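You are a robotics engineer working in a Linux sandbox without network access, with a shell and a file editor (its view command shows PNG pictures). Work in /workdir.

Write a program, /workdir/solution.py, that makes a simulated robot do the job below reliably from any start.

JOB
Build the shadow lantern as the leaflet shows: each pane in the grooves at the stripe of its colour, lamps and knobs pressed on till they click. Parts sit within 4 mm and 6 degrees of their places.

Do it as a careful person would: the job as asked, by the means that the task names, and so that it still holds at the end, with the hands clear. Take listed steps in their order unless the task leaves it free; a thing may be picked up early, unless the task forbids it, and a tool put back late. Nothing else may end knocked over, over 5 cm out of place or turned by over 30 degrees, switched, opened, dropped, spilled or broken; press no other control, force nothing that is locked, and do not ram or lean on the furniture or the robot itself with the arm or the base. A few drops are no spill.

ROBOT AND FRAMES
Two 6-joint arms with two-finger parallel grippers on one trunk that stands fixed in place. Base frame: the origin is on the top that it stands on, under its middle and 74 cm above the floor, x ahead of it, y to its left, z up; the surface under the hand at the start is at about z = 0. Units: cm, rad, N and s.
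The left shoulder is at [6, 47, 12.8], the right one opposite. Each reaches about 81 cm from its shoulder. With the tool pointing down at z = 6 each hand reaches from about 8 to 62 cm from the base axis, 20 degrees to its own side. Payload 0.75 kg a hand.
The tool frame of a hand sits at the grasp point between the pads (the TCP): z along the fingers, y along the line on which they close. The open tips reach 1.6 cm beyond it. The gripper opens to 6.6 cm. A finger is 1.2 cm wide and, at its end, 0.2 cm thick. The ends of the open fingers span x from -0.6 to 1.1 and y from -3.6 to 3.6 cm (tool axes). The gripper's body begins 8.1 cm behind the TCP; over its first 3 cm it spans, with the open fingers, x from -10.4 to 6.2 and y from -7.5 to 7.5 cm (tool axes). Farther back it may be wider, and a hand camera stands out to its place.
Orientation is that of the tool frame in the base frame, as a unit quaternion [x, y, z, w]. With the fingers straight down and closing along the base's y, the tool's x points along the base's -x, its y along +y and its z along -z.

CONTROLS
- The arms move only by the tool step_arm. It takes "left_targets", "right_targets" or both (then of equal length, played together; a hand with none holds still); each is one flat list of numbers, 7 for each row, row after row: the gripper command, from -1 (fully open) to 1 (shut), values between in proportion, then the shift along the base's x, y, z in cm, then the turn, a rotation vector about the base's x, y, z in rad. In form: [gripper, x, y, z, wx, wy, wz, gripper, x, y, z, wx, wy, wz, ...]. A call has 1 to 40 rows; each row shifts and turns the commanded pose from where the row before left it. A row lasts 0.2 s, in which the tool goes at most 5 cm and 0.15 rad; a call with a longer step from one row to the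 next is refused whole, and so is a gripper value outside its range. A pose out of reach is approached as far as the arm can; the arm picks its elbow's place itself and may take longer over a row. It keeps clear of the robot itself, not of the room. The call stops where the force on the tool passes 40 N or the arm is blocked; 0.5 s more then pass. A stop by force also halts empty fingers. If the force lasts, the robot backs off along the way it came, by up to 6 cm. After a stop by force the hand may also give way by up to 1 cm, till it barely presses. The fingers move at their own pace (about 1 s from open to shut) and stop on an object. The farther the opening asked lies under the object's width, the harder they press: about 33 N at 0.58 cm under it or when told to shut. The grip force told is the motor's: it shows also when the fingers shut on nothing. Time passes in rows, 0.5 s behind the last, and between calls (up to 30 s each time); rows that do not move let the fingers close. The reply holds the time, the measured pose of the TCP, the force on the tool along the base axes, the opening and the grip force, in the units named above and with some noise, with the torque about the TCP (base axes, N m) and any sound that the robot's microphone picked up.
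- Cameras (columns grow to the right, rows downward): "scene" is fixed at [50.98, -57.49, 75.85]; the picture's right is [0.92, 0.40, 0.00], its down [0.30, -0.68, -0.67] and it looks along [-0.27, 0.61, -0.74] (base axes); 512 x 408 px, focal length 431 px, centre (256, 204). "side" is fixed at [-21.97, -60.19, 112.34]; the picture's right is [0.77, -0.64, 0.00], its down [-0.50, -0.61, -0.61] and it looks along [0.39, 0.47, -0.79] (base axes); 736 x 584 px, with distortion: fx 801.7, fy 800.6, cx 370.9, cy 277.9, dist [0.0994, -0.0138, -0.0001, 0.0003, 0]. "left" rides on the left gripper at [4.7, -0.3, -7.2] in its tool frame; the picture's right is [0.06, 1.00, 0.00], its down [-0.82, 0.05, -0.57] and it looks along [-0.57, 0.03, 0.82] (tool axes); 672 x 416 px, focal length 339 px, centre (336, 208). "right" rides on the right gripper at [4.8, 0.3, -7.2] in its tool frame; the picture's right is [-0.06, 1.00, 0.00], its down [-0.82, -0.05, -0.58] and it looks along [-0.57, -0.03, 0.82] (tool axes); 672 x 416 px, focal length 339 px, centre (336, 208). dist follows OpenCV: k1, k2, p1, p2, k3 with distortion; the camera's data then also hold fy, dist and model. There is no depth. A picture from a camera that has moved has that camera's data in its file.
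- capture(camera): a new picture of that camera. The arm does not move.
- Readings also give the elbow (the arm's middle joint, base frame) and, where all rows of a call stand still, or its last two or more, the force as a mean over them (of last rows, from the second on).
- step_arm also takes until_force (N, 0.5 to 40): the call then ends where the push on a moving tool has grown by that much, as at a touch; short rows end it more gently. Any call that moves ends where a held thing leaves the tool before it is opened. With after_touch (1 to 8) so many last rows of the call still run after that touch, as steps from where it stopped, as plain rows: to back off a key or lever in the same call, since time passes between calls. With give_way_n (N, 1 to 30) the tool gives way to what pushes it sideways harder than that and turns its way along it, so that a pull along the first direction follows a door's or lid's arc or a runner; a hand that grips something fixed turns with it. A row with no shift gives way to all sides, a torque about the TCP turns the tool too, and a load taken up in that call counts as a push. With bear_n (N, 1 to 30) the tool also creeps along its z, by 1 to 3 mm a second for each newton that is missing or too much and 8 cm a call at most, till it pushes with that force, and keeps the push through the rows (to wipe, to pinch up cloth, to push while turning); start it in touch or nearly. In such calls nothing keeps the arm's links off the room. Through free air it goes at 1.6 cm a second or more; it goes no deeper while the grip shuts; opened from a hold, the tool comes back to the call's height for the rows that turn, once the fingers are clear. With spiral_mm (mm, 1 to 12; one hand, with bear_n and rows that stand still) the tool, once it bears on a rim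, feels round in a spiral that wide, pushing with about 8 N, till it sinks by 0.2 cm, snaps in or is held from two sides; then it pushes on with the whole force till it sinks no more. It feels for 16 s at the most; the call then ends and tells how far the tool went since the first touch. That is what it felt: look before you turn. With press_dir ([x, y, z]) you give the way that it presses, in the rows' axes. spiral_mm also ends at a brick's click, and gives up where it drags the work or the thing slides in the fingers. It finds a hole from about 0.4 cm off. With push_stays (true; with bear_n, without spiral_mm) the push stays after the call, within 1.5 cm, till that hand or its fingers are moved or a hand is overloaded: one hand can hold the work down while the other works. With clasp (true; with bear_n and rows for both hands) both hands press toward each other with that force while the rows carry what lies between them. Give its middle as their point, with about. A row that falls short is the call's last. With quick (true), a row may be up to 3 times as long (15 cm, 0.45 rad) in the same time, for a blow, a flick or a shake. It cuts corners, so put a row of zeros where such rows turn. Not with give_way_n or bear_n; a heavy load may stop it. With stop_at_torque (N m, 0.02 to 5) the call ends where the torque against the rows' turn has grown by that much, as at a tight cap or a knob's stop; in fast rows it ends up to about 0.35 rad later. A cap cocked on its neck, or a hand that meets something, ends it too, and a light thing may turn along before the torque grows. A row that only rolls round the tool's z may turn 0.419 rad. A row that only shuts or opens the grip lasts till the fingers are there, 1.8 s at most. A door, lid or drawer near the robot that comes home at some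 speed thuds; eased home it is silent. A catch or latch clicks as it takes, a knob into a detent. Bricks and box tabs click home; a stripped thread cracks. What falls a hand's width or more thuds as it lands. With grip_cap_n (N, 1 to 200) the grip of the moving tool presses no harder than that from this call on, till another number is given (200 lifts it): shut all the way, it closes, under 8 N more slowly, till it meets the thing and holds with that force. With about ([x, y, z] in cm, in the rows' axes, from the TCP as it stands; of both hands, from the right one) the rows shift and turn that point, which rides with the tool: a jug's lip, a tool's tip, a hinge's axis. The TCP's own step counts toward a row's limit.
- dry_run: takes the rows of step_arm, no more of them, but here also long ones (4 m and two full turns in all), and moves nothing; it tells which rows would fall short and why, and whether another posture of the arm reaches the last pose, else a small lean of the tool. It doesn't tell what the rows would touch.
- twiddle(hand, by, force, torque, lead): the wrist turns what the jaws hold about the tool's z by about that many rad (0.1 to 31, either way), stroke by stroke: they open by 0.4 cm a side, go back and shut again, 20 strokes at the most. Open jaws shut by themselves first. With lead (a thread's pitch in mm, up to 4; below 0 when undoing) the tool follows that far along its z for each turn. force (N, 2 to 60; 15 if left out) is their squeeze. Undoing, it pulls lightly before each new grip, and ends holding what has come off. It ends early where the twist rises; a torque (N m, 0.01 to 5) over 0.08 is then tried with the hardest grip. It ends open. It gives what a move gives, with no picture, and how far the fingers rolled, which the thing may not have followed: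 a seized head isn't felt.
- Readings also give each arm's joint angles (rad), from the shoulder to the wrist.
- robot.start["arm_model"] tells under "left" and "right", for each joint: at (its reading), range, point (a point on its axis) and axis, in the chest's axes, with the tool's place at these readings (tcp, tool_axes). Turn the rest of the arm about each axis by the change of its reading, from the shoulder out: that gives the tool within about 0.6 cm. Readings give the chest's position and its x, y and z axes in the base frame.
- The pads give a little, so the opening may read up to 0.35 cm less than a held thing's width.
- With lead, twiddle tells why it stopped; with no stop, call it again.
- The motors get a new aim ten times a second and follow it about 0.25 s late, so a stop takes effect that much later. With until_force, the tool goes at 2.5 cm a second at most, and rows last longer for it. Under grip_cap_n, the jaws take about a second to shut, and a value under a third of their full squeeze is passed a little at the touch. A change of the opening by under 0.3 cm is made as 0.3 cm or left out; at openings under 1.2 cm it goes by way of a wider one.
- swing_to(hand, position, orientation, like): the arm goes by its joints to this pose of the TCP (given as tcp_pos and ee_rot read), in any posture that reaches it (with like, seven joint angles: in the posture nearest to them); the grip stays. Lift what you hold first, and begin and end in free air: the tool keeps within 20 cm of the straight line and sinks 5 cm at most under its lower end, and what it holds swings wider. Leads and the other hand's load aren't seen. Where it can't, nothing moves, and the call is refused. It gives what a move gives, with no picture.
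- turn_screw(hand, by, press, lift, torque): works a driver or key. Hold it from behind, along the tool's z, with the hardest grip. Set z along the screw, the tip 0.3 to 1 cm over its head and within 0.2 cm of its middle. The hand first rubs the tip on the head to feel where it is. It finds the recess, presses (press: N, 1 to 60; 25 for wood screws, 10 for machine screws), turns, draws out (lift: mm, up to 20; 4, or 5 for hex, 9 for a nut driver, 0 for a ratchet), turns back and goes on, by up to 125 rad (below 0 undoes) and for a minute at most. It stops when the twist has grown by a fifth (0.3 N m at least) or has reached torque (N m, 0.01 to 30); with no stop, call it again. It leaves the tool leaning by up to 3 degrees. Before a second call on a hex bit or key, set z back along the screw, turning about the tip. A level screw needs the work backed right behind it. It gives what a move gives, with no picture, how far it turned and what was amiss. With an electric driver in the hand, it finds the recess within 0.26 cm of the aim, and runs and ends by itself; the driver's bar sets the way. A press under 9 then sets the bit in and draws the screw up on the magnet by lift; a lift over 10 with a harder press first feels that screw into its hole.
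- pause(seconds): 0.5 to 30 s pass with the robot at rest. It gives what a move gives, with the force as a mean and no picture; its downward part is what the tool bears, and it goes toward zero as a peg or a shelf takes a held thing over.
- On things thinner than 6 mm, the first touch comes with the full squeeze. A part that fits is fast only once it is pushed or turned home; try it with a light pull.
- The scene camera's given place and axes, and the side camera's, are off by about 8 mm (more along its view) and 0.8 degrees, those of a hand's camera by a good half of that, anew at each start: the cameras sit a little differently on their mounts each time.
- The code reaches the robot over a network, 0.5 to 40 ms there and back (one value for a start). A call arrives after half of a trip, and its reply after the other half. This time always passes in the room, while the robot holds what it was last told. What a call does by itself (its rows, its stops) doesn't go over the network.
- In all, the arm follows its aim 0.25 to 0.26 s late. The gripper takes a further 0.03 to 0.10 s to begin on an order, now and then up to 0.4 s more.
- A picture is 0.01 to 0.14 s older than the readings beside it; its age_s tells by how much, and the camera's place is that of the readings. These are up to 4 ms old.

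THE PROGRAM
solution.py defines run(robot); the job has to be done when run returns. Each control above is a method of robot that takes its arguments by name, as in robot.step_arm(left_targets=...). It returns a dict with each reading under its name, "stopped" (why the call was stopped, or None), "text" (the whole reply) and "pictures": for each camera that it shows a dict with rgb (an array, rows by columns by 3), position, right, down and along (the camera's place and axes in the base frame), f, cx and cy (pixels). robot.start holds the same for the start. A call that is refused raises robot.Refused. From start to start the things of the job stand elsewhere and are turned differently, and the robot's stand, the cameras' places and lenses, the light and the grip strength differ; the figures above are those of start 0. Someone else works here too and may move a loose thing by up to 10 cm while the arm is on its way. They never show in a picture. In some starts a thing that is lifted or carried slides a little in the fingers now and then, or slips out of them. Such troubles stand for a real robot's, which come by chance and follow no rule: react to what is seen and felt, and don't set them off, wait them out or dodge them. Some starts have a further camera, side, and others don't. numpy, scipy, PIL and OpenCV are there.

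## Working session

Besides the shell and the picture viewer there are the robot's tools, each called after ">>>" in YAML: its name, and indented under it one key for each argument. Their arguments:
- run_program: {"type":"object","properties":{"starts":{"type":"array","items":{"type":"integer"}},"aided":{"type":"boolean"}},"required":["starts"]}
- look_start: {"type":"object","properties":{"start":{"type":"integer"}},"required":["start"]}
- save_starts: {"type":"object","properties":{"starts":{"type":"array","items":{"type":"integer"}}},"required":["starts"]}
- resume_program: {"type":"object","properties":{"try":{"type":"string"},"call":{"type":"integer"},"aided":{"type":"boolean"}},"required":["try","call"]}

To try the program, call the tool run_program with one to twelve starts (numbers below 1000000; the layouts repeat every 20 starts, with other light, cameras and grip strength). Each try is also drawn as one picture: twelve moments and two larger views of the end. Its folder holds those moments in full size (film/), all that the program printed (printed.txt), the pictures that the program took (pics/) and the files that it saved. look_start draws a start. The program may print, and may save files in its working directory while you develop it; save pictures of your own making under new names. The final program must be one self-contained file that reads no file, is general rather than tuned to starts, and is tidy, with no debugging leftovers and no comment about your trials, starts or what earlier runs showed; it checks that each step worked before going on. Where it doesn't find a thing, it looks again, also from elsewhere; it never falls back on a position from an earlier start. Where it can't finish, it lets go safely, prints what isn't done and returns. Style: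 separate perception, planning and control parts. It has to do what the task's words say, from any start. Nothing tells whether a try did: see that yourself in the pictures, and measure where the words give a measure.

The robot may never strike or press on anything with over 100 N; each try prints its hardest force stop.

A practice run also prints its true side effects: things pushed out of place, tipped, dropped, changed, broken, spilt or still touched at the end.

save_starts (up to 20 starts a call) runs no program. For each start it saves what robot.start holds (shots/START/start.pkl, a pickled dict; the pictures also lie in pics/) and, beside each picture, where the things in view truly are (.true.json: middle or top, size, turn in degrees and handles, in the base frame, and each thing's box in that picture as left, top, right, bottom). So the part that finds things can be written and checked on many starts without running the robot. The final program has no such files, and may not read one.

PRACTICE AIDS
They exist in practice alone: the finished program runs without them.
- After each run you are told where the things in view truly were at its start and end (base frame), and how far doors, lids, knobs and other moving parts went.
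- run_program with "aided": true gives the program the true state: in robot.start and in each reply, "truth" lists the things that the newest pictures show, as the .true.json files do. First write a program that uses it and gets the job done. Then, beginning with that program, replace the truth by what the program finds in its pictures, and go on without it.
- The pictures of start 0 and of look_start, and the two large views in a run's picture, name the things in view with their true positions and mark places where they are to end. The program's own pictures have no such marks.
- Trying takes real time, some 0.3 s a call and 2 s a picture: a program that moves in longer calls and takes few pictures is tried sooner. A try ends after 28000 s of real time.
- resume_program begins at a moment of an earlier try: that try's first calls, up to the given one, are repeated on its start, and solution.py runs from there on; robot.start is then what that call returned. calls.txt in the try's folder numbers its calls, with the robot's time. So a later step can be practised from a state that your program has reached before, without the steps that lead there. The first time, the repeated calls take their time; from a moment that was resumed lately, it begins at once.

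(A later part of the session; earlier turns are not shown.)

```bash
cd /workdir && cat src/g_scene.py
```

```text
# ======================================================================================
# Perception 4: the scene, and finding things in it
# ======================================================================================

AREAS = {"base": ((10, 42), (-14, 10)), "right": ((7, 52), (-48, -6)), "left": ((7, 52), (-2, 44))}
STRIPES = np.array(list(itertools.product((-6.18, 6.18), np.linspace(-3, 3, 7), [DECK + 0.12])))
PANE_MARGINS = np.array(list(itertools.product((-0.26, 0.26), (-1.3, -0.7, 0, 0.7, 1.3), (8.4, 8.8, 9.2))))
SLIDE = np.array([0.3, 0.02, 0.4, 0.004, 0.06, 0.004])  # how far a part may slide between the pads
SHOVE = spread(0.5, 0.05, 0.3, 2.5)                     # how far a touch may move what stands free
SLIP = spread(0.4, 0.4, 2.5, 2.5)                       # how far a part may sit beside its slot or seat
ROUGH = spread(0.5, 0.06, 0.3, 2)                       # how well a sweep places what stands as the kit comes
BASE_DOUBT = spread(1.0, 0.06, 0.3, 4)                  # the same before the arms' errors are known
SWINGS = np.outer(np.linspace(-0.8, 0.8, 9), np.eye(6)[4])
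LEANS = np.array([np.r_[0, 0, 0, 0.18 * ring * heading(2 * np.pi * k / (5 * ring or 1))]
                  for ring in range(4) for k in range(5 * ring or 1)])
SEEN = 0.55   # the share of a thing's edges that must be found where it is expected
CLEAR = 0.63  # and where it is searched for


def pooled(sightings):
    """Joins sightings, each a share of found edge points and their count, into one."""
    shares, counts = np.reshape(list(sightings), (-1, 2)).T
    return shares @ counts / max(counts.sum(), 1), counts.sum()


def convincing(sightings, least_share=SEEN, least_points=30):
    share, points = pooled(sightings)
    return points >= least_points and share >= least_share


def refuting(sightings):
    share, points = pooled(sightings)
    return points >= 60 and share < SEEN - 0.1


class Thing:
    """Something that stands on the table, sits on another thing or is held by an arm."""

    def __init__(self, kind):
        self.kind, self.parent, self.pose, self.offset = kind, None, None, None

    @property
    def held(self):
        return isinstance(self.parent, Arm)

    @property
    def mounted(self):
        return isinstance(self.parent, Thing) and self.parent.kind is BASE

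    @property
    def loose(self):
        return self.parent is None and bool(self.kind.pinches)

    @property
    def unrest(self):
        """How far it may be from a guessed place after a move or a fall."""
        return spread(0.5, 0.5, 5, 4) if self.kind.pinches else spread(0.5, 0.2, 1, 3)

    @property
    def seat(self):
        """The nearest place on the base that the leaflet gives for its kind."""
        seats = [seat[:3, 3] for step in LEAFLET for kind, seat in step if kind is self.kind]
        return min(seats, key=lambda seat: np.linalg.norm(seat - self.on_parent[:3, 3]))

    @property
    def sits_right(self):
        return np.linalg.norm(self.on_parent[:3, 3] - self.seat) < 0.35 and lean_of(self.on_parent) < 5 * DEG

    def chain(self, stances=None):
        if self.held:
            above = stances[self.parent] if stances else self.parent.chain()
        else:
            above = self.parent.chain(stances) if self.parent else ()
        return above + (self.pose, self.offset)

    @property
    def T(self):
        return composed(self.chain())

    @property
    def shape(self):
        if self.held and self.kind.soft:
            return self.kind.shape.squashed((self.parent.gap + PAD_GIVE) / self.kind.width)
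        return self.kind.shape

    @property
    def on_parent(self):
        return self.pose.T @ self.offset.T

    @property
    def middle(self):
        corners = self.kind.shape.corners
        return apply(self.T, (corners.min(0) + corners.max(0)) / 2)

    def hull(self):
        return self.kind.shape.hull.at(self.T)


class Scene:
    """All that is known of the arms and the things."""

    def __init__(self, robot):
        self.robot, self.belief = robot, Belief()
        self.arms = {hand: Arm(hand, self.belief, robot.start) for hand in SHOULDERS}
        self.things, self.base, self.surveyed, self.depth = [], None, False, 36

    def other(self, arm):
        return next(other for other in self.arms.values() if other is not arm)

    def on(self, parent):
        return [thing for thing in self.things if thing.parent is parent]

    def put(self, thing, T, deviations, parent=None, offset=np.eye(4)):
        """Enters a thing at an uncertain pose on its parent, followed by a fixed offset."""
        self.belief.drop(thing.pose)
        thing.parent, thing.pose, thing.offset = parent, self.belief.add(T, deviations), Pose(offset)
        if thing not in self.things:
            self.things.append(thing)
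        return thing

    def forget(self, thing):
        for child in self.on(thing):
            self.forget(child)
        self.belief.drop(thing.pose)
        self.things.remove(thing)

    def photograph(self, arm):
        picture = self.robot.capture(camera=arm.hand)["pictures"][arm.hand]
        arm.q = backward(arm.hand, camera_pose(picture) @ inverse(arm.nominal_mount))
        return self._shot(picture, arm, {each: each.stance() for each in self.arms.values()})

    def imagine(self, arm, q):
        """The shot, without a picture, that an arm would take in some posture."""
        other = self.other(arm)
        return self._shot(arm.lens, arm, {arm: arm.chain(q), other: other.stance()})

    def _shot(self, picture, arm, stances):
        shot = Shot(picture, stances[arm] + (arm.mount,))
        shot.arm, shot.stances = arm, stances
        shot.bodies = [item for each, chain in stances.items() for item in each.items(chain, each is arm)]
        return shot

    def stage(self, shots, subjects):
        """Fills the shots with all that is known; the subjects (things, or an arm for its fingers) are fitted."""
        for shot in shots:
            shot.items = shot.bodies + [Item(t.shape, t.chain(shot.stances), owner=t) for t in self.things]
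            for item in shot.items:
                item.fitted = item.owner in subjects

    def study(self, shots, subjects, method=Fit):
        """Corrects the belief by the subjects that are seen. Gives each one's share of found edges and their count."""
        subjects, found = list(subjects), {}
        while subjects:
            self.stage(shots, subjects)
            fit = method(self.belief, shots)
            found.update({subject: fit.share(subject) for subject in subjects})
            doubtful = [subject for subject in subjects if found[subject][1] and found[subject][0] < SEEN]
            if not doubtful:
                self.belief.accept(fit)
                break
            subjects.remove(min(doubtful, key=found.get))
        return found

    def regain(self, part, shots):
        """Looks for a part that may have swung far between the pads, or hangs askew over its seat; says if found."""
        memory = self.belief.remember()
        self.belief.loosen(part.pose, SLIDE if part.held else 1.5 * SLIP)
        self.stage(shots, [part])
        starts = SWINGS if part.held else [np.zeros(6), *LEANS + 0.7 * part.kind.entry * np.eye(6)[2]]
        fit = search_from(part.pose, starts, self.belief, shots)
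        print("      regain", np.round(fit.share(part), 2), twist_between(memory[0][part.pose], part.pose.T))  # DBG
        found = convincing([fit.share(part)], SEEN + 0.15)
        if found:
            self.belief.accept(fit)
        else:
            self.belief.recall(memory)
        return found

    def before_leaflet(self, area):
        """The part of an area that lies before the leaflet, whose pictures look much like the parts."""
        (near, far), across = area
        return (min(near, self.depth), min(far, self.depth + 1)), across

    def vacant(self, hull, allowed=0.3):
        return all(hull.distance(thing.hull(), 1) > -allowed for thing in self.things)

    def find(self, kind, shots, area, count=1, doubt=ROUGH, rest=None, least_points=25):
        """Looks for free things of a kind, as the kit comes or in another resting pose; enters the sure ones."""
        self.stage(shots, ())
        doubt = doubt * (1, 1, 1, 1, 1, bool(kind.period))
        rest, found = upright(z=kind.rest) if rest is None else rest, []
        pitch = 0.3 if np.ptp(kind.shape.corners, axis=0).max() < 4 else 0.45
        for x, y, yaw in sweep(shots, kind.shape, rest, kind.period, area, pitch):
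            if len(found) < count and self.vacant(kind.shape.hull.at(upright(x, y, 0, yaw) @ rest)):
                thing = self.put(Thing(kind), upright(x, y, 0, yaw), doubt, None, rest)
                sighting = self.study(shots, [thing], search)[thing]
                print("   ", kind.name, np.round([x, y], 1), np.round(sighting, 2))  # DBG
                if convincing([sighting], CLEAR, least_points):
                    found.append(thing)
                else:
                    self.forget(thing)
        return found

    @contextmanager
    def without(self, thing):
        """Takes a thing and all that is on it out of the scene for a while; nothing learnt meanwhile stays."""
        things, memory = self.things, self.belief.remember()
        self.things = [other for other in things if thing not in (other, other.parent)]
        yield
        for double in set(self.things) - set(things):
            self.forget(double)
        self.things = things
        self.belief.recall(memory)

    def guesses(self, thing, shots, reach):
        """Doubles of a thing that was moved or fell, at places near its last one; the likeliest first."""
        kind, load = thing.kind, [(part.shape, part.on_parent) for part in self.on(thing)]
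        shape = Shape.joined([(thing.shape, np.eye(4))] + load)
        ways = [(upright(z=(kind.rest + TRAY / 2) / 2), 2 * np.pi if load else kind.period)]
        if kind.pinches and kind.width < shape.corners[:, 2].max():
            ways.append((upright(z=TRAY / 2) @ kind.lying, 2 * np.pi))
        area, found = self.before_leaflet([(middle - reach, middle + reach) for middle in thing.middle[:2]]), {}
        for rest, period in ways:
            with self.without(thing):
                likeness = Kind(kind.name, shape, kind.hand, period, 0)
                found.update(self.study(shots, self.find(likeness, shots, area, 2, thing.unrest, rest, 12)))
        return sorted(found, key=found.get, reverse=True)

    def relocate(self, thing, double, shots):
        """Enters a thing at its double's place if the shots bear that out; says whether they do."""
        with self.without(thing):
            self.put(double, double.pose.T, thing.unrest, None, double.offset.T)
            sighting = self.study(shots, [double], search)[double]
        print("    relocate", thing.kind.name, np.round(sighting, 2), double.middle, round(np.degrees(lean_of(double.T))))  # DBG
        found = convincing([sighting], CLEAR, 40)
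        if found:
            self.put(thing, double.pose.T, 0.6 * thing.unrest, None, double.offset.T)
        return found

    def find_stand(self, stand, shots, area):
        """Looks for a stand and enters it with the parts in its slots."""
        holder = next(iter(self.find(stand.filled(), shots, area)), None)
        if holder:
            holder.kind = stand
            self.depth = max(self.depth, *(thing.hull().high[:, 0].max() for thing in (holder, self.base)))
            parts = [self.put(Thing(stand.kinds[0]), slot, spread(0.06, 0.04, 1, 1), holder) for slot in stand.slots]
            if len(stand.kinds) > 1:
                parts.sort(key=lambda part: self.yellowness(part, PANE_MARGINS, shots))
                print("      ", [round(self.yellowness(part, PANE_MARGINS, shots), 2) for part in parts])  # DBG
                for part in parts[len(parts) // 2:]:
                    part.kind = stand.kinds[1]
            found = self.study(shots, parts)  # ALT self.study(shots, parts)
            print("      ", [(p.kind.name, np.round(v, 2)) for p, v in found.items()])  # DBG
        return holder

    def find_base(self, shots):
        """Looks for the base and makes sure that its yellow stripes lie along its x."""
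        self.base = base = next(iter(self.find(BASE, shots, AREAS["base"], doubt=BASE_DOUBT)), None)
        if base: print("    stripes", self.yellowness(base, STRIPES, shots), self.yellowness(base, STRIPES[:, [1, 0, 2]], shots))  # DBG
        if base and self.yellowness(base, STRIPES, shots) < self.yellowness(base, STRIPES[:, [1, 0, 2]], shots):
            self.put(base, base.T @ upright(yaw=np.pi / 2), BASE_DOUBT)
            self.study(shots, [base])
        return base

    def yellowness(self, thing, points, shots):
        """How yellow rather than red a thing looks behind these points just off its surface."""
        self.stage(shots, ())
        values = []
        for shot in shots:
            shot.freeze()
            seen = apply(inverse(shot.T) @ thing.T, points)
            pixels = shot.pixels(seen)
            values += list((sample(shot.log, pixels[None])[0] @ (-1, 1, 0))[shot.inside(pixels) & ~shot.hidden(seen)])
        return np.median(values or [0])
```

```bash
cd /workdir && cat src/h_planning.py src/i_drive.py
```

```text
# ======================================================================================
# Planning: free space, routes, viewpoints and grasps
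# ======================================================================================

PINCH = np.array([0.35, 0, 1.0])  # the middle of the pads in the tool's frame
ROOM = 1.6                        # the gap kept on the way
HUBS = ((25, 22, 28, 0.9), (30, 35, 27, 0.4), (24, 8, 33, 1.1), (22, 25, 38, 0.9))  # x, y, z, azimuth, left arm
TRUNK = Solid(list(itertools.product((-5.5, 5.5), (-5.5, 5.5), (0, 12))))
MAST = Solid([(x + lean, y, z) for x, y in itertools.product((-3.5, 3.5), repeat=2) for lean, z in ((0, 12), (-19, 70))])
TURRETS = [Solid(list(itertools.product((x - 5, x + 5), (y - 5, y + 5), (0, 16)))) for x, y, _ in SHOULDERS.values()]
CABINET = Solid(list(itertools.product((12.5, 90), (-100, -56.5), (0, 90))))  # past the table's right end
UNSEEN = Solid(list(itertools.product((8, 50), (-48, 42), (0, 16))))


def table_solid(level):
    return Solid(list(itertools.product((-60, 120), (-120, 120), (-20, level))))


def leaflet_solid(foot):
    """The leaflet leans back from just behind the parts."""
    return Solid([(x, y, z) for y in (-45, 45) for x, z in ((foot, 0), (foot + 14.4, 32), (foot + 30, 32), (foot + 30, 0))])


def finger_hull(gap):
    return Hull.joined([shape.hull.at(upright(y=side * gap / 2)) for side, shape in FINGERS.items()])


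class Space:
    """The room that one arm has among the things and the other arm, as they are now."""

    def __init__(self, scene, arm, without=(), alone=False):
        self.arm, other = arm, scene.other(arm)
        standing = [thing for thing in scene.things if not thing.held and thing not in without]
        level = np.clip(min([TRAY] + [thing.hull().low[:, 2].min() + 0.05 for thing in without]), 0, TRAY)
        furniture = [table_solid(level), leaflet_solid(scene.depth + 2), TRUNK, MAST, *TURRETS, CABINET]
        furniture += [UNSEEN] * (not scene.surveyed)
        self.fixed = Hull.joined([Hull.of(furniture)] + [thing.hull() for thing in standing])
        self.hand = self._loaded(scene, arm)
        self.other = None if alone else self._body(other, self._loaded(scene, other), other.q)

    @staticmethod
    def _loaded(scene, arm):
        return Hull.joined([finger_hull(arm.gap), PALM.hull] + [t.kind.shape.hull.at(t.on_parent) for t in scene.on(arm)])

    @staticmethod
    def _body(arm, hand, q):
        chain = arm.chain(q)
        return Hull.joined([hand.at(composed(chain)), FOREARM.hull.at(composed(chain[:8])), ELBOW.hull.at(composed(chain[:6]))])

    def clearance(self, q, hand=None, limit=ROOM):
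        body = self._body(self.arm, hand or self.hand, q)
        gap = body.distance(self.fixed, limit)
        return gap if self.other is None else min(gap, body.distance(self.other, limit + 2) - 2)

    def _detours(self, q):
        T = self.arm.pose(q)
        inward = unit((SHOULDERS[self.arm.hand] - T[:3, 3]) * (1, 1, 0))
        steps = ((4, 0), (9, 0), (15, 3), (4, 8), (12, 12), (20, 16))
        return [self.arm.joints_for(shifted(T, rise * UP + back * inward)) for rise, back in steps]

    def _waypoints(self, start, goal):
        """Batches of postures to pass through: first drawn back from both ends, then ever more scattered."""
        side, chance = np.sign(SHOULDERS[self.arm.hand][1]), np.random.default_rng(0)
        hubs = [rigid(tool_turn(-side * azimuth, 0.4), (x, side * y, z)) for x, y, z, azimuth in HUBS]
        yield self._detours(start) + self._detours(goal) + [self.arm.joints_for(T) for T in hubs] + self.arm.trail[-8:]
        yield [end + (side * swing, 0, -lift, 0, 0, 0) for end in (start, goal) for swing in (0, 0.25, 0.5, 0.75) for lift in (0.2, 0.45, 0.7)]
        for scale in (0.1, 0.2):
            yield [end + scale * chance.normal((0, -0.5, -0.5, 0, 0, 0)) for end in (start, goal) for _ in range(16)]

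    def route(self, goal):
        """Postures that lead to the goal with room to spare, by the cheapest way that proves free, if any."""
        nodes = [self.arm.q, goal]
        ends = [(self.arm.pose(q)[:3, 3], self.clearance(q)) for q in nodes]

        def roomy(q):
            tool = self.arm.pose(q)[:3, 3]
            return self.clearance(q) > min(ROOM, *(gap + 0.2 * np.linalg.norm(tool - end) for end, gap in ends)) - 0.1

        @lru_cache(None)
        def length(i, j):
            return stride(self.arm.hand, nodes[i], nodes[j])

        @lru_cache(None)
        def free(i, j):
            count = int(length(i, j) / 1.2) + 1
            coarse_first = sorted(range(1, count), key=lambda k: -(k & -k))
            return all(roomy(nodes[i] + (nodes[j] - nodes[i]) * k / count) for k in coarse_first)

        for batch in self._waypoints(*nodes):
            nodes += [q for q in batch if q is not None and within_range(q) and roomy(q)]
            queue, reached = [(0.0, 0.0, (0,))], set()
            while queue:
                _, cost, way = heapq.heappop(queue)
                if way[-1] in reached or len(way) > 1 and not free(*way[-2:]):
                    continue
                if way[-1] == 1:
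                    return [nodes[k] for k in way[1:]]
                reached.add(way[-1])
                for k in set(range(len(nodes))) - reached:
                    further = cost + 4 + length(way[-1], k)
                    heapq.heappush(queue, (further + length(k, 1), further, way + (k,)))
        return None


def stride(hand, a, b):
    """How far the tool goes between two postures, with a turn counted at the hand's length."""
    step = twist_between(forward(hand, a), forward(hand, b))
    return max(np.linalg.norm(step[:3]), 28 * np.linalg.norm(step[3:]), 25 * np.abs(b - a).max())


def bearing(arm, point):
    x, y, _ = point - SHOULDERS[arm.hand]
    return np.arctan2(y, x)


def viewpoint(arm, target, swing, tilt, distance):
    """The posture that shows the target over the fingertips; swing and tilt are in degrees."""
    R = tool_turn(bearing(arm, target) + swing * DEG, tilt * DEG)
    eye = target - distance * R @ rot_y(-22 * DEG) @ UP
    return arm.joints_for(rigid(R, eye - R @ arm.mount.T[:3, 3]))


@dataclass
class Plan:
    arm: Arm
    part: Thing
    turn: float       # about the part's axis: the side from which it is taken
    pinch: np.ndarray  # the pads' middle and the tool's axes, in the part's frame so turned
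    seat: np.ndarray   # on the base, turned to suit the arm
    lift: float        # how far the part must rise to come free
    cost: float
    origin: np.ndarray = None  # the part's pose when it was taken
    views: list = field(default_factory=list)  # the other arm's postures from which it has been measured
    clicked: bool = False

    @property
    def grip(self):
        """The part's pose in the tool's frame, as planned."""
        return rigid(None, PINCH) @ inverse(self.pinch)

    @property
    def askew(self):
        """Whether the held part has slid or swung far between the pads."""
        return (np.abs(twist_between(rigid(None, PINCH), self.part.pose.T)) > (0.45, 0.6, 0.45, 0.1, 0.1, 0.1)).any()

    @property
    def fulfilled(self):
        """Whether the part is on the base and has clicked, or else sits where it should."""
        return self.part.mounted and (self.clicked if self.part.kind.press else self.part.sits_right)

    def grasp(self):
        return self.part.T @ upright(yaw=self.turn) @ inverse(self.grip)


def backed(T, distance):
    """A tool pose drawn back and up."""
    return shifted(T, distance * unit(UP - 1.5 * T[:3, 2]))


def effort(space, fingers, poses):
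    """How awkward these tool poses are: near things, near the end of the reach, or with a twisted wrist."""
    cost = 0
    for T in poses:
        q = space.arm.joints_for(T)
        if q is None:
            return np.inf
        tight, roomy = fingers.at(T).distance(space.fixed, 1.3), space.clearance(q, PALM.hull, 2.2)
        if tight < 0.1 or roomy < 0.7:
            return np.inf
        cost = max(cost, 1.5 * (1.3 - tight) ** 2 + (2.2 - roomy) ** 2 + 6 * max(0, 1 - q[2]) ** 2
                   + 6 * max(0, 0.6 - q[4]) ** 2 + 0.4 * q[3] ** 2 + 0.05 * q[5] ** 2)
    return cost


def plans_for(scene, arm, parts, seat, retreat):
    """The grasps of one arm that serve both where a part is and at the seat; a retreat makes them shallower."""
    kind = parts[0].kind
    turns = np.arange(0, 6.28, kind.period or 20 * DEG)
    spaces = {part: Space(scene, arm, [part], alone=True) for part in parts}
    wide, narrow = finger_hull(kind.opening), finger_hull(kind.release)
    for (rank, (x, y, z, azimuth)), tilt in itertools.product(enumerate(kind.pinches), range(0, 61, 5)):
        pinch = rigid(tool_turn(azimuth, tilt * DEG), (x, y, z)) @ upright(z=-retreat)
        holds = [upright(yaw=turn) @ pinch @ rigid(None, -PINCH) for turn in turns]
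        placing = [effort(spaces[parts[0]], narrow, [shifted(T, kind.clear * UP), T, backed(T, 2), backed(T, 5)])
                   for T in scene.base.T @ seat @ holds]
        for part in parts if np.isfinite(min(placing)) else ():
            lift = kind.clear if part.mounted else kind.lift
            taking = [effort(spaces[part], wide, [T, backed(T, 3), backed(T, 6), shifted(T, lift * UP)])
                      for T in part.T @ holds]
            cost = min(placing) + min(taking) + (tilt / 45) ** 2 + 0.05 * rank + 0.7 * (arm.hand != kind.hand)
            if np.isfinite(cost):
                yield Plan(arm, part, turns[np.argmin(taking)], pinch, seat @ upright(yaw=turns[np.argmin(placing)]), lift, cost)


def plan_move(scene, parts, seat):
    for retreat in (0, 0.25, 0.45):
        plans = [plan for arm in scene.arms.values() for plan in plans_for(scene, arm, parts, seat, retreat)]
        if plans:
            return min(plans, key=lambda plan: plan.cost)
    raise Setback(f"no grasp of the {parts[0].kind.name} suits its seat")


def hosts_of(scene, kind, seat):
    """The seated parts that guide a part to its seat."""
    return [thing for thing in scene.on(scene.base)
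            if thing.kind is kind.host and np.linalg.norm((thing.on_parent - seat)[:2, 3]) < kind.span + 1.5]


def mouth(scene, plan, rise=0.0):
    """The part's pose so far over the place where it begins to go in; on the way in it follows its hosts' lean."""
    kind = plan.part.kind
    T, hosts = shifted(plan.seat, (kind.entry + min(rise, 0)) * UP), hosts_of(scene, kind, plan.seat)
    if hosts:
        guides = np.array([apply(host.on_parent, (T[2, 3] + kind.tip - host.on_parent[2, 3]) * UP) for host in hosts]) @ (1, 1j, 0)
        nominal = np.array([host.seat for host in hosts]) @ (1, 1j, 0)
        twist = np.angle(np.vdot(nominal - nominal.mean(), guides) + 1e-6)
        T = rigid(rot_z(twist) @ T[:3, :3], (guides.mean().real, guides.mean().imag, T[2, 3]))
    return shifted(scene.base.T @ T, max(rise, 0) * UP)


def misgiving(scene, plan, information=None):
    """How unsure it is where a held part is against its seat, in cm, now or after some new information."""
    chain = plan.part.chain({plan.arm: plan.arm.stance()})
    cov = scene.belief.cov if information is None else scene.belief.informed(information)
    motions = [plan.part.kind.gauge[:5] @ scene.belief.sensitivity(host.chain(), chain)
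               for host in hosts_of(scene, plan.part.kind, plan.seat) or [scene.base]]
    return np.sqrt(np.mean([np.trace(motion @ cov @ motion.T) for motion in motions]))


def ranked_views(scene, plan, subjects):
    """Postures of the other arm, each with the misgiving that its camera would leave; the best first."""
    observer, kind, belief = scene.other(plan.arm), plan.part.kind, scene.belief
    space, target = Space(scene, observer), apply(plan.part.T, kind.tip * UP)
    views = []
    for swing, tilt, distance in itertools.product(range(-90, 91, 18), (10, 30, 48), (17, 24)):
        postures = (viewpoint(observer, target, swing, tilt, distance + kind.span / 2 + more) for more in (0, 3))
        q = next((q for q in postures if q is not None and space.clearance(q) >= ROOM), None)
        if q is None:
            continue
        shot = scene.imagine(observer, q)
        scene.stage([shot], subjects)
        information = np.zeros_like(belief.cov)
        for contour in contours_of([shot], gap=7):
            link = belief.sensitivity(shot.chain, contour.item.chain)
            information += link.T @ contour.evidence(np.full(len(contour), 0.8))[0] @ link
        views.append((misgiving(scene, plan, information), q))
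    return sorted(views, key=lambda view: view[0])


# ======================================================================================
# Control 1: moving soft, sticky joints
# ======================================================================================

class Setback(Exception):
    """A step did not go as planned; it may be tried again."""


def eased(count):
    return (1 - np.cos(np.pi * np.arange(1, count + 1) / count)) / 2


class Drive:
    """Commands one arm. A joint rests at its command less a sag and less a drag against its last motion."""

    SAG = np.array([0, -11, -7, 0, -1, 0]) * 1e-3
    DRAG = np.array([2.5, 10, 7, 3.5, 3, 3.5]) * 1e-3
    SCATTER = np.array([1.5, 2, 2.5, 2.5, 3, 3]) * 1e-3
    DRIFT = np.array([0.006, 0.018, 0.012, 0.008, 0.01, 0.01])   # of the sag, with the arm's travel
    STIFFNESS = np.array([100, 265, 290, 55, 110, 20]) * 100.0   # N cm / rad

    def __init__(self, robot, arm, arms):
        self.robot, self.arm, self.arms, self.hand = robot, arm, arms, arm.hand
        self.sag, self.drag = self.SAG.copy(), self.DRAG.copy()
        self.doubt = np.tile(np.diag([0.006, 0.003]) ** 2, (6, 1, 1))
        self.aim, self.adrift = forward(self.hand, arm.q + self.sag), True
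        self.grip, self.sounds, self.lesson = -1.0, [], None

    def send(self, commands):
        """Plays joint commands, one for each row."""
        for first in range(0, len(commands), 40):
            rows, aims = [], [self.aim] + [forward(self.hand, c) for c in commands[first:first + 40]]
            for a, b in zip(aims, aims[1:]):
                rows += [self.grip, *(b[:3, 3] - a[:3, 3]), *rotvec(b[:3, :3] @ a[:3, :3].T)]
            self._step(rows)
            self.aim = aims[-1]

    def _step(self, rows, **options):
        self._call(self.robot.step_arm, **{self.hand + "_targets": [float(x) for x in rows]}, **options)

    def _call(self, control, **arguments):
        try:
            reply = control(**arguments)
        except self.robot.Refused as refusal:
            raise Setback(f"a move of the {self.hand} arm was refused ({refusal})") from refusal
        for arm in self.arms:
            arm.read(reply)
        self.sounds += [line for line in reply["text"].splitlines() if line.startswith("heard")]
        if extra(reply): print("      text", extra(reply))  # DBG
        if reply["stopped"] or "out of reach" in reply["text"]:
            self.aim, self.adrift = forward(self.hand, self.arm.q), True
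            raise Setback(f"the {self.hand} arm was stopped ({reply['stopped']})")

    def _anchor(self):
        """Rows only add to the robot's own aim, so where that is not known, it is set outright to where the arm is."""
        self.adrift, aim = False, forward(self.hand, self.arm.q + self.sag)
        self._call(self.robot.swing_to, hand=self.hand, position=aim[:3, 3].tolist(),
                   orientation=Rotation.from_matrix(aim[:3, :3]).as_quat().tolist(), like=list(self.arm.angles))
        self.aim = aim

    def _play(self, legs, free, slack=True):
        """Plays legs of postures. A free move touches nothing; with slack it ends with the joints unloaded."""
        start = last = self.arm.q
        commands, ways = [], np.zeros(6)
        for leg in legs:
            steps = np.diff([last, *leg], axis=0)
            for posture, step in zip(leg, steps):
                ways = np.where(np.abs(steps).sum(0) > 0.0015, np.sign(step), ways)
                commands.append(posture + self.sag + self.drag * ways)
            last = leg[-1]
        self.send(commands + commands[-1:] + [last + self.sag] * slack)
        self.lesson = last - self.arm.q, ways, np.abs(last - start).max()
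        if free and not self.adrift:
            self.learn()

    def learn(self):
        """A Kalman update of each joint's sag and drag by how far the last move fell short."""
        shortfall, ways, travel = self.lesson
        self.doubt[:, 0, 0] += (0.0009 + self.DRIFT * travel) ** 2
        self.doubt[:, 1, 1] += (0.0002 + 0.001 * travel) ** 2
        slope = np.c_[np.ones(6), ways]
        link = np.einsum("jab,jb->ja", self.doubt, slope)
        gain = link / ((link * slope).sum(1) + self.SCATTER ** 2 + (self.drag * (ways == 0)) ** 2)[:, None]
        self.sag += gain[:, 0] * shortfall
        self.drag = np.clip(self.drag + gain[:, 1] * shortfall, 0.001, 0.018)
        self.doubt -= gain[:, :, None] * link[:, None]

    def follow(self, path, pace=3.5):
        """Goes from posture to posture through free air, at most pace cm a row."""
        if self.adrift:
            self._anchor()
        self._play([a + eased(int(1.5 * stride(self.hand, a, b) / pace) + 2)[:, None] * (b - a)
                    for a, b in zip([self.arm.q, *path], path)], True)

    def line(self, *poses, pace=1.0, free=True, slack=True):
        """Takes the tool straight from pose to pose."""
        legs = []
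        for a, b in zip([self.arm.pose(), *poses], poses):
            twist = twist_between(a, b)
            count = int(1.5 * max(np.linalg.norm(twist[:3]), 20 * np.linalg.norm(twist[3:])) / pace) + 2
            legs.append([self.arm.joints_for(nudged(a, twist * share), LEEWAY) for share in eased(count)])
            if any(q is None for q in legs[-1]):
                raise Setback(f"a straight move is beyond the {self.hand} arm's reach")
        self._play(legs, free, slack)

    def push(self, posture, point, force):
        """Bears down at a point on the tool, with each joint commanded just so far that it keeps the posture."""
        torques = -force * jacobian(self.hand, posture, point)[2]
        self._ramp(posture + self.sag + torques / self.STIFFNESS)

    def relax(self):
        self._ramp(self.arm.q + self.sag)

    def _ramp(self, command):
        start = backward(self.hand, self.aim)
        self.send([*(start + eased(4)[:, None] * (command - start)), command])

    def fingers(self, gap, squeeze=200):
        self.grip = float(np.clip(1 - 2 * gap / OPEN, -1, 1))
        self._step([self.grip, 0, 0, 0, 0, 0, 0], grip_cap_n=squeeze)
```

```bash
cd /workdir && cat src/j_survey.py src/k_builder.py
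```

```text
# ======================================================================================
# Control 2: looking around
# ======================================================================================

# Viewpoints as (swing, tilt, distance); the swing is outward for positive values.
BASE_VIEWS = [(0, 5, 34), (50, 22, 37), (-35, 8, 34), (80, 5, 33), (0, 25, 38), (25, 12, 35)]
TRAY_VIEWS = {  # each with its target
    "right": [((20, -24, 2), 20, 5, 32), ((16, -32, 2), 30, 0, 32), ((30, -32, 2), -45, 10, 33),
              ((35, -22, 4), 45, 10, 32), ((26, -22, 2), -50, 10, 33)],
    "left": [((22, 26, 2), 0, 5, 32), ((16, 32, 2), 30, 0, 32), ((18, 24, 2), -60, 0, 35),
             ((24, 16, 2), 45, 10, 33), ((37, 20, 4), 45, 15, 34), ((34, 18, 3), -30, 10, 33)]}
CLOSE_VIEWS = [(25, 15, 27), (-25, 15, 27), (0, 30, 32), (50, 30, 32)]
REST_VIEWS = [(0, 28, 43), (20, 25, 43), (0, 20, 45), (40, 20, 45)]
PARKED = np.array([0.3, -0.7, 2.0, 0, 1.3, 0])
STANDS = (PANE_RACK, POST_RACK, SPINDLE_BLOCK)
LOOSE = {DRUM: 1, FRAME: 1, WHEEL: 1, LAMP: 2, KNOB: 4}


class Surveyor:
    """Moves the cameras about to find the base and the parts."""

    def __init__(self, robot):
        self.scene = Scene(robot)
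        arms = list(self.scene.arms.values())
        self.drives = {arm: Drive(robot, arm, arms) for arm in arms}

    def try_going(self, arm, q):
        """Takes an arm to a posture if there is a free way; says whether there was one."""
        path = Space(self.scene, arm).route(q)
        if path and np.abs(q - arm.q).max() > 0.01:
            arm.trail += [arm.q, *path[:-1]]
            self.drives[arm].follow(path)
        if not path: print("  no way", arm.hand, arm.q, q)  # DBG
        return bool(path)

    def go(self, arm, q):
        if not self.try_going(arm, q):
            raise Setback(f"the {arm.hand} arm has no free way")

    def face(self, arm, target, views):
        """Brings the camera to the first of these viewpoints that is free; says whether there was one."""
        space, outward = Space(self.scene, arm), -np.sign(SHOULDERS[arm.hand][1])
        for swing, tilt, distance in views:
            q = viewpoint(arm, np.array(target, float), outward * swing, tilt, distance)
            if q is not None and space.clearance(q) >= ROOM and self.try_going(arm, q):
                return True
        return False

    def site(self):
        base = self.scene.base
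        return base.middle if base else np.append(np.mean(AREAS["base"], 1), DECK)

    def rest(self, arm):
        """Draws an arm back to its own side, from where it overlooks the base."""
        if not self.face(arm, self.site(), REST_VIEWS):
            raise Setback(f"the {arm.hand} arm cannot draw back")

    def park(self, arm):
        """Draws an arm so far out that the other one can work on its side."""
        self.go(arm, PARKED * (np.sign(-SHOULDERS[arm.hand][1]), 1, 1, 1, 1, 1))

    def sight(self, arms, thing):
        """Looks for a thing, with what it stands on or bears, about where it was; gives the sighting."""
        scene, root = self.scene, thing.parent or thing
        group = [root] + scene.on(root)
        scene.belief.loosen(root.pose, spread(0.15, 0.03, 0.2, 0.6))
        for member in group[1:] if root is not scene.base else ():
            scene.belief.loosen(member.pose, spread(0.03, 0.02, 0.4, 0.4))
        method = partial(search_with_jumps, {thing.pose: SLIP, root.pose: SHOVE})
        found = scene.study([scene.photograph(arm) for arm in arms], group, method)
        print("  spot", *[arm.hand for arm in arms], thing.kind.name, [np.round(v, 2).tolist() for v in found.values()], thing.middle)  # DBG
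        if thing is root:
            return pooled(found.values())
        sighting = found.pop(thing)
        return sighting if root is not scene.base or convincing(found.values()) else (0.0, 0)

    def inspect(self, arms, thing, *sightings):
        """Looks for a thing at its known place from one side after another, till all sightings together are sure."""
        bar = (CLEAR, 55) if thing.loose else (SEEN, 30)
        for arm, view in itertools.product(arms, CLOSE_VIEWS):
            if not convincing(sightings, *bar) and self.face(arm, thing.middle, [view]):
                sightings += (self.sight([arm], thing),)
        return convincing(sightings, *bar)

    def nearer_first(self, thing):
        return sorted(self.drives, key=lambda arm: np.linalg.norm(thing.middle - SHOULDERS[arm.hand]))

    def overlook(self, arm, places):
        """Shots of these places from high up, each from two sides."""
        return [self.scene.photograph(arm) for swing, tilt in ((25, 8), (-25, 18)) for place in places
                if self.face(arm, place, [(swing, tilt, 35), (0, tilt + 10, 40), (2 * swing, 0, 33)])]

    def seek(self, thing, arms):
        """Searches ever wider around its last place for a thing that is no longer there."""
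        scene, place = self.scene, thing.middle * (1, 1, 0)
        scene.surveyed = False
        try:
            for reach, arm in itertools.product((12, 20), arms):
                way = reach * heading(bearing(arm, place))
                shots = self.overlook(arm, [place + share * way for share in (-0.6, 0, 0.6)])
                found = any(scene.relocate(thing, double, shots + self.overlook(arm, [double.middle]))
                            for double in scene.guesses(thing, shots, reach)[:3])
                self.rest(arm)
                if found:
                    return True
            return False
        finally:
            scene.surveyed = True

    def calibrate(self, arm):
        """Learns the arm's errors from the base and the fingers as its camera sees them."""
        scene, sightings, method = self.scene, 0, partial(search_from, arm.mount, MOUNT_DEPTHS)
        for view in BASE_VIEWS:
            if sightings < 3 and self.face(arm, self.site(), [view]):
                shots = [scene.photograph(arm)]
                found = scene.study(shots, [arm], method)  # DBG
                print(arm.hand, "fingers", np.round(found[arm], 2), twist_between(arm.nominal_mount, arm.mount.T))  # DBG
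                if found[arm][0] >= SEEN:  # ALT if scene.study(shots, [arm], method)[arm][0] >= SEEN:
                    method = Fit
                if scene.base is None:
                    sightings += scene.find_base(shots) is not None
                else:
                    found = scene.study(shots, [scene.base], search)[scene.base]
                    print(arm.hand, "base", np.round(found, 2))  # DBG
                    sightings += found[0] >= SEEN
        if sightings < 2:
            raise Setback(f"the {arm.hand} camera does not find the base")

    def missing(self, arm):
        kinds = [thing.kind for thing in self.scene.things]
        wanted = {**dict.fromkeys(STANDS, 1), **LOOSE}
        return {kind: n - kinds.count(kind) for kind, n in wanted.items() if kind.hand == arm.hand and n > kinds.count(kind)}

    def scan(self, arm):
        """Looks over the arm's side, again from elsewhere while something is missing."""
        scene, shots, area = self.scene, [], AREAS[arm.hand]
        for turn in (0, 30, -25):
            if not self.missing(arm):
                break
            shots = shots[-6:] + [scene.photograph(arm) for target, swing, tilt, distance in TRAY_VIEWS[arm.hand]
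                                  if self.face(arm, target, [(swing + turn, tilt, distance), (turn, 5, distance + 2)])]
            for kind, count in self.missing(arm).items():
                if kind in STANDS:
                    scene.find_stand(kind, shots, area)
                else:
                    scene.find(kind, shots, scene.before_leaflet(area), count)

    def survey(self):
        scene = self.scene
        for hand in ("right", "left"):
            arm = scene.arms[hand]
            self.rest(scene.other(arm))
            self.calibrate(arm)
            self.scan(arm)
        scene.surveyed = True


# ======================================================================================
# Control 3: taking a part and seating it
# ======================================================================================

PECKS = (4, 6, 10)  # how often a part is lowered after each measurement from new sides


class Fitter(Surveyor):
    """Carries out a plan, step by step; a step that fails raises a Setback."""

    def reach(self, arm, *poses):
        """The posture for the first of these poses that is within reach."""
        postures = (arm.joints_for(T, leeway) for leeway in (0, LEEWAY) for T in poses)
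        q = next((q for q in postures if q is not None), None)
        if q is None:
            raise Setback(f"a pose is beyond the {arm.hand} arm's reach")
        return q

    def make_room(self, plan):
        """Takes the idle arm out of the way; the working one goes first where it hems that one in."""
        idle = self.scene.other(plan.arm)
        withdraw = self.park if idle is self.nearer_first(plan.part)[0] else self.rest
        try:
            withdraw(idle)
        except Setback:
            self.rest(plan.arm)
            withdraw(idle)
        if idle.gap < OPEN - 0.3:
            self.drives[idle].fingers(OPEN)

    def gripping(self, plan):
        kind = plan.part.kind
        return max(0.1, 0.6 * kind.width - 0.2) < plan.arm.gap < kind.width + 0.35

    def take(self, plan):
        arm, part, kind = plan.arm, plan.part, plan.part.kind
        drive = self.drives[arm]
        self.go(arm, self.reach(arm, backed(plan.grasp(), 6)))
        drive.fingers(kind.opening)
        if self.sight([arm], part)[0] < SEEN:
            if not self.inspect([arm], part):
                raise Setback(f"the {kind.name} is not where it was")
            self.go(arm, self.reach(arm, backed(plan.grasp(), 6)))
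            self.sight([arm], part)
        self.approach(arm, backed(plan.grasp(), 2.5))
        for rise in (0, 0.25):
            drive.line(shifted(plan.grasp(), rise * UP), pace=0.8)
            print("  grasp error", twist_between(plan.grasp(), arm.pose()), end="")  # DBG
            drive.fingers(0, kind.squeeze)
            print("  gap", arm.gap, "error", twist_between(plan.grasp(), arm.pose()))  # DBG
            if self.gripping(plan):
                self.grasped(plan)
                return drive.line(shifted(arm.pose(), plan.lift * UP), free=False)
            if arm.gap < kind.width:
                break
            drive.fingers(kind.opening)
        raise Setback(f"the fingers missed the {kind.name}")

    def approach(self, arm, T):
        """Takes the tool straight to a pose, again till it comes to rest there."""
        for within in (0.25, 0.35, 0.5):
            self.drives[arm].line(T)
            if np.linalg.norm((arm.pose() - T)[:3, 3]) < within:
                return
        raise Setback(f"the {arm.hand} hand is held up on its way")

    def grasped(self, plan):
        """Enters the part as held: the pads centre it, and along them it stays as it was."""
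        plan.origin = plan.part.T @ upright(yaw=plan.turn)
        slip = inverse(plan.arm.pose()) @ plan.grasp() @ rigid(None, PINCH)
        slip = rigid(rot_y(rotvec(slip[:3, :3])[1]), slip[:3, 3] * (1, 0, 1))
        self.scene.put(plan.part, slip, plan.part.kind.grip_doubt, plan.arm, inverse(plan.pinch))

    def held_at(self, plan, rise):
        """The tool's pose with the part that far over the mouth of its seat."""
        return mouth(self.scene, plan, rise) @ inverse(plan.part.on_parent)

    def depth(self, plan):
        tip = plan.part.kind.tip * UP
        return (apply(mouth(self.scene, plan), tip) - apply(plan.part.T, tip))[2]

    def subjects(self, plan):
        return [plan.part, self.scene.base] + hosts_of(self.scene, plan.part.kind, plan.seat)

    def look(self, plan, arms, subjects=None):
        """Measures the held part, which may have slid, and what it goes onto; gives their sightings."""
        scene, part = self.scene, plan.part
        if not self.gripping(plan):
            raise Setback(f"the {part.kind.name} has left the fingers")
        shots, subjects = [scene.photograph(arm) for arm in arms], subjects or self.subjects(plan)
        found = scene.study(shots, subjects, partial(search_with_jumps, {part.pose: SLIDE, scene.base.pose: SHOVE}))
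        if found[part][0] < SEEN and found[part][1] > 60 and scene.regain(part, shots):
            found[part] = SEEN, found[part][1]
        print("  look", *[arm.hand for arm in arms], [np.round(v, 2).tolist() for v in found.values()], "doubt %.3f" % misgiving(scene, plan), "grip", twist_between(rigid(None, PINCH), part.pose.T), "off", self.off(plan))  # DBG
        if refuting(sighting for subject, sighting in found.items() if subject is not part):
            raise Setback("the base is not where it was")
        return found

    def bring(self, plan):
        scene, arm, kind = self.scene, plan.arm, plan.part.kind
        if refuting([self.sight([scene.other(arm)], scene.base)]):
            raise Setback("the base is not where it was")
        self.go(arm, self.reach(arm, *(self.held_at(plan, kind.clear - kind.entry + more) for more in (0.5, 0, -0.4))))
        scene.belief.loosen(plan.part.pose, 0.5 * kind.grip_doubt)
        scene.belief.loosen(scene.base.pose, spread(0.05, 0, 0, 0.3))
        self.look(plan, [arm])
        self.drives[arm].line(self.held_at(plan, kind.perch))

    def observe(self, plan):
        """Measures the held part against its seat with both hands' cameras, from as many sides as help."""
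        scene, observer, part = self.scene, self.scene.other(plan.arm), plan.part
        looks = [self.look(plan, [plan.arm])]
        for count in range(3):
            doubt = misgiving(scene, plan)
            if count and doubt < 0.03:
                break
            ranked = ranked_views(scene, plan, self.subjects(plan))
            views = [q for hope, q in ranked if hope < 0.85 * doubt or not count]
            views.sort(key=lambda q: any(np.abs(q - used).max() < 0.25 for used in plan.views))
            if not any(self.try_going(observer, q) for q in views[:6]):
                break
            plan.views.append(observer.q)
            looks.append(self.look(plan, [observer]))
        seen = {subject for found in looks for subject, (share, _) in found.items() if share >= SEEN}
        if part not in seen or len(seen) < 2 or refuting(found[part] for found in looks):
            raise Setback(f"the {part.kind.name} is not seen over its seat")

    def unsettle(self, plan, much=1.0):
        """Allows for touches, which may have shifted the held part, its hosts and the base."""
        belief = self.scene.belief
        belief.loosen(plan.part.pose, much * plan.part.kind.grip_doubt * (0.5, 0.2, 0.5, 0.4, 0.8, 0.4))
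        belief.loosen(self.scene.base.pose, much * spread(0.04, 0, 0, 0.25))
        for host in self.subjects(plan)[2:]:
            belief.loosen(host.pose, much * spread(0.015, 0, 0.2, 0.7))

    def keep_in_sight(self, plan, subjects=None):
        if self.look(plan, self.drives, subjects)[plan.part][0] < SEEN:
            raise Setback(f"the {plan.part.kind.name} is no longer seen in the fingers")

    def look_again(self, plan):
        self.unsettle(plan)
        self.keep_in_sight(plan)

    def hover(self, plan, offset, rise=0.35, within=0.1):
        """Brings the part down to a spot over the mouth of its seat, again till it comes to rest there."""
        high, low = (shifted(self.held_at(plan, rise + more), offset) for more in (0.55, 0))
        tip = apply(plan.part.on_parent, plan.part.kind.tip * UP)
        for count in range(5):
            self.drives[plan.arm].line(*[high] * int(-self.depth(plan) < rise + 0.35), low, pace=0.5, slack=False)
            miss = apply(plan.arm.pose(), tip) - apply(low, tip)
            print("    hover", (10 * miss).round(1), end="")  # DBG
            if np.linalg.norm(miss * (1, 1, 0.4)) < within + 0.02 * count:
                break
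        print()  # DBG

    def caught(self, plan):
        """Whether the held part has swung or slid, as a wide one does unfelt where it is held up."""
        kind, before = plan.part.kind, plan.part.pose.T
        self.keep_in_sight(plan, [plan.part])
        slip = np.abs(twist_between(before, plan.part.pose.T))
        return slip[4] > max(0.04, 0.3 / (kind.lever + kind.width / 2)) or slip[2] > 0.3

    def sink(self, plan, offset):
        """Lowers the part in short steps till something bears it; gives how far it then is over its seat."""
        arm, drive, entry, borne = plan.arm, self.drives[plan.arm], plan.part.kind.entry, False
        unladen, depth = arm.force[2], self.depth(plan)
        goal = depth
        while not borne and depth < entry:
            goal = max(0.22, goal + 0.15, min(depth + np.clip(0.6 * depth, 0.3, 1.0), entry + 0.25))
            drive.line(shifted(self.held_at(plan, -goal), offset), pace=0.5, free=False, slack=False)
            before, depth = depth, self.depth(plan)
            pressing = arm.force[2] > unladen + 3.5 and (depth < 0.2 or depth < before + 0.08)
            borne = goal - depth > (0.12 if pressing else 0.35 if depth < 0.2 else 0.62)
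            print("      sink %.2f" % goal, self.off(plan), "F %.1f" % (arm.force[2] - unladen))  # DBG
            if plan.part.kind.wide and before < 0.5 <= depth and self.caught(plan):
                return entry
            if 1 < depth < entry - 2.5 and goal - depth < 0.25:
                drive.learn()
        return entry - depth

    def peck(self, plan, pecks):
        """Lowers the part in a widening pattern, with a fresh look now and then; says whether it went home."""
        kind, drive, jammed = plan.part.kind, self.drives[plan.arm], False
        if kind.perch > 2:
            self.hover(plan, np.zeros(3), kind.perch - 0.4, 0.18)
        for count in range(pecks):
            if jammed or count and count % (2 if kind.lever > 3 else 3) == 0:
                drive.line(self.held_at(plan, 1.0), pace=0.5, free=not jammed)
                self.look_again(plan)
            offset = 0.06 * np.sqrt(max(0, count - 1)) * heading(2.4 * (count + pecks))
            print("   peck", count, (10 * offset[:2]).round(1), end="")  # DBG
            self.hover(plan, offset)
            left = self.sink(plan, offset)
            jammed = kind.home < left < kind.entry - 0.35
            if jammed:
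                drive.relax()
                self.look_again(plan)
                left = self.sink(plan, 0 * offset)
            if left < kind.home:
                return True
            if kind.steady and plan.askew:
                raise Setback(f"the {kind.name} has slid in the fingers")
        return False

    def insert(self, plan):
        """Measures and pecks in rounds till the part is down at its seat."""
        for pecks in PECKS:
            self.observe(plan)
            mark(self, plan, "over")  # DBG
            if self.peck(plan, pecks):
                return
            self.drives[plan.arm].line(self.held_at(plan, plan.part.kind.perch), pace=0.5, free=False)
            self.unsettle(plan, 2)
            plan.arm.wander(1)
        raise Setback(f"the {plan.part.kind.name} does not find its seat")

    def press(self, plan):
        """Pushes harder and harder till the part clicks."""
        arm, drive, posture = plan.arm, self.drives[plan.arm], plan.arm.q
        foot = (forward(arm.hand, posture) @ plan.part.on_parent)[:3, 3]
        for force in range(10, plan.part.kind.press + 1, 5):
            drive.push(posture, foot, force)
            print("    push", force, self.off(plan), "F", arm.force)  # DBG
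            if any(word in sound for sound in drive.sounds for word in ("snap", "click")):
                plan.clicked = True
                return
        raise Setback(f"the {plan.part.kind.name} does not click")

    def let_go(self, plan):
        drive = self.drives[plan.arm]
        drive.relax()
        drive.fingers(plan.part.kind.release)

    def back_off(self, arm):
        tool = arm.pose()
        self.drives[arm].line(backed(tool, 2), pace=0.6)
        self.drives[arm].line(backed(tool, 5))

    def seat(self, plan):
        """Brings the held part to its seat and leaves it there."""
        kind = plan.part.kind
        self.bring(plan)
        self.drives[plan.arm].sounds.clear()
        self.insert(plan)
        if kind.press:
            self.press(plan)
        self.let_go(plan)
        self.scene.put(plan.part, plan.seat, spread(0.04, 0.15, 0.2, 2 * bool(kind.period)), self.scene.base)
        self.back_off(plan.arm)

    def confirm(self, plan):
        """Checks with both cameras that the part sits where it should; one that has clicked need not show."""
        part = plan.part
        sighting = self.sight(self.drives, part)
        print("  confirm", np.round(sighting, 2), twist_between(plan.seat, part.on_parent))  # DBG
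        if not plan.clicked and not self.inspect([plan.arm, self.scene.other(plan.arm)], part, sighting):
            raise Setback(f"the {part.kind.name} is not seen at its seat")
        if not plan.fulfilled:
            raise Setback(f"the {part.kind.name} does not sit right")
        mark(self, plan, "done")  # DBG

    def off(self, plan):  # DBG
        tip, M, T = plan.part.kind.tip * UP, mouth(self.scene, plan), plan.part.T  # DBG
        return np.r_[10 * (apply(T, tip) - apply(M, tip)), 1000 * rotvec(T[:3, :3] @ M[:3, :3].T)].round(1)  # DBG
```

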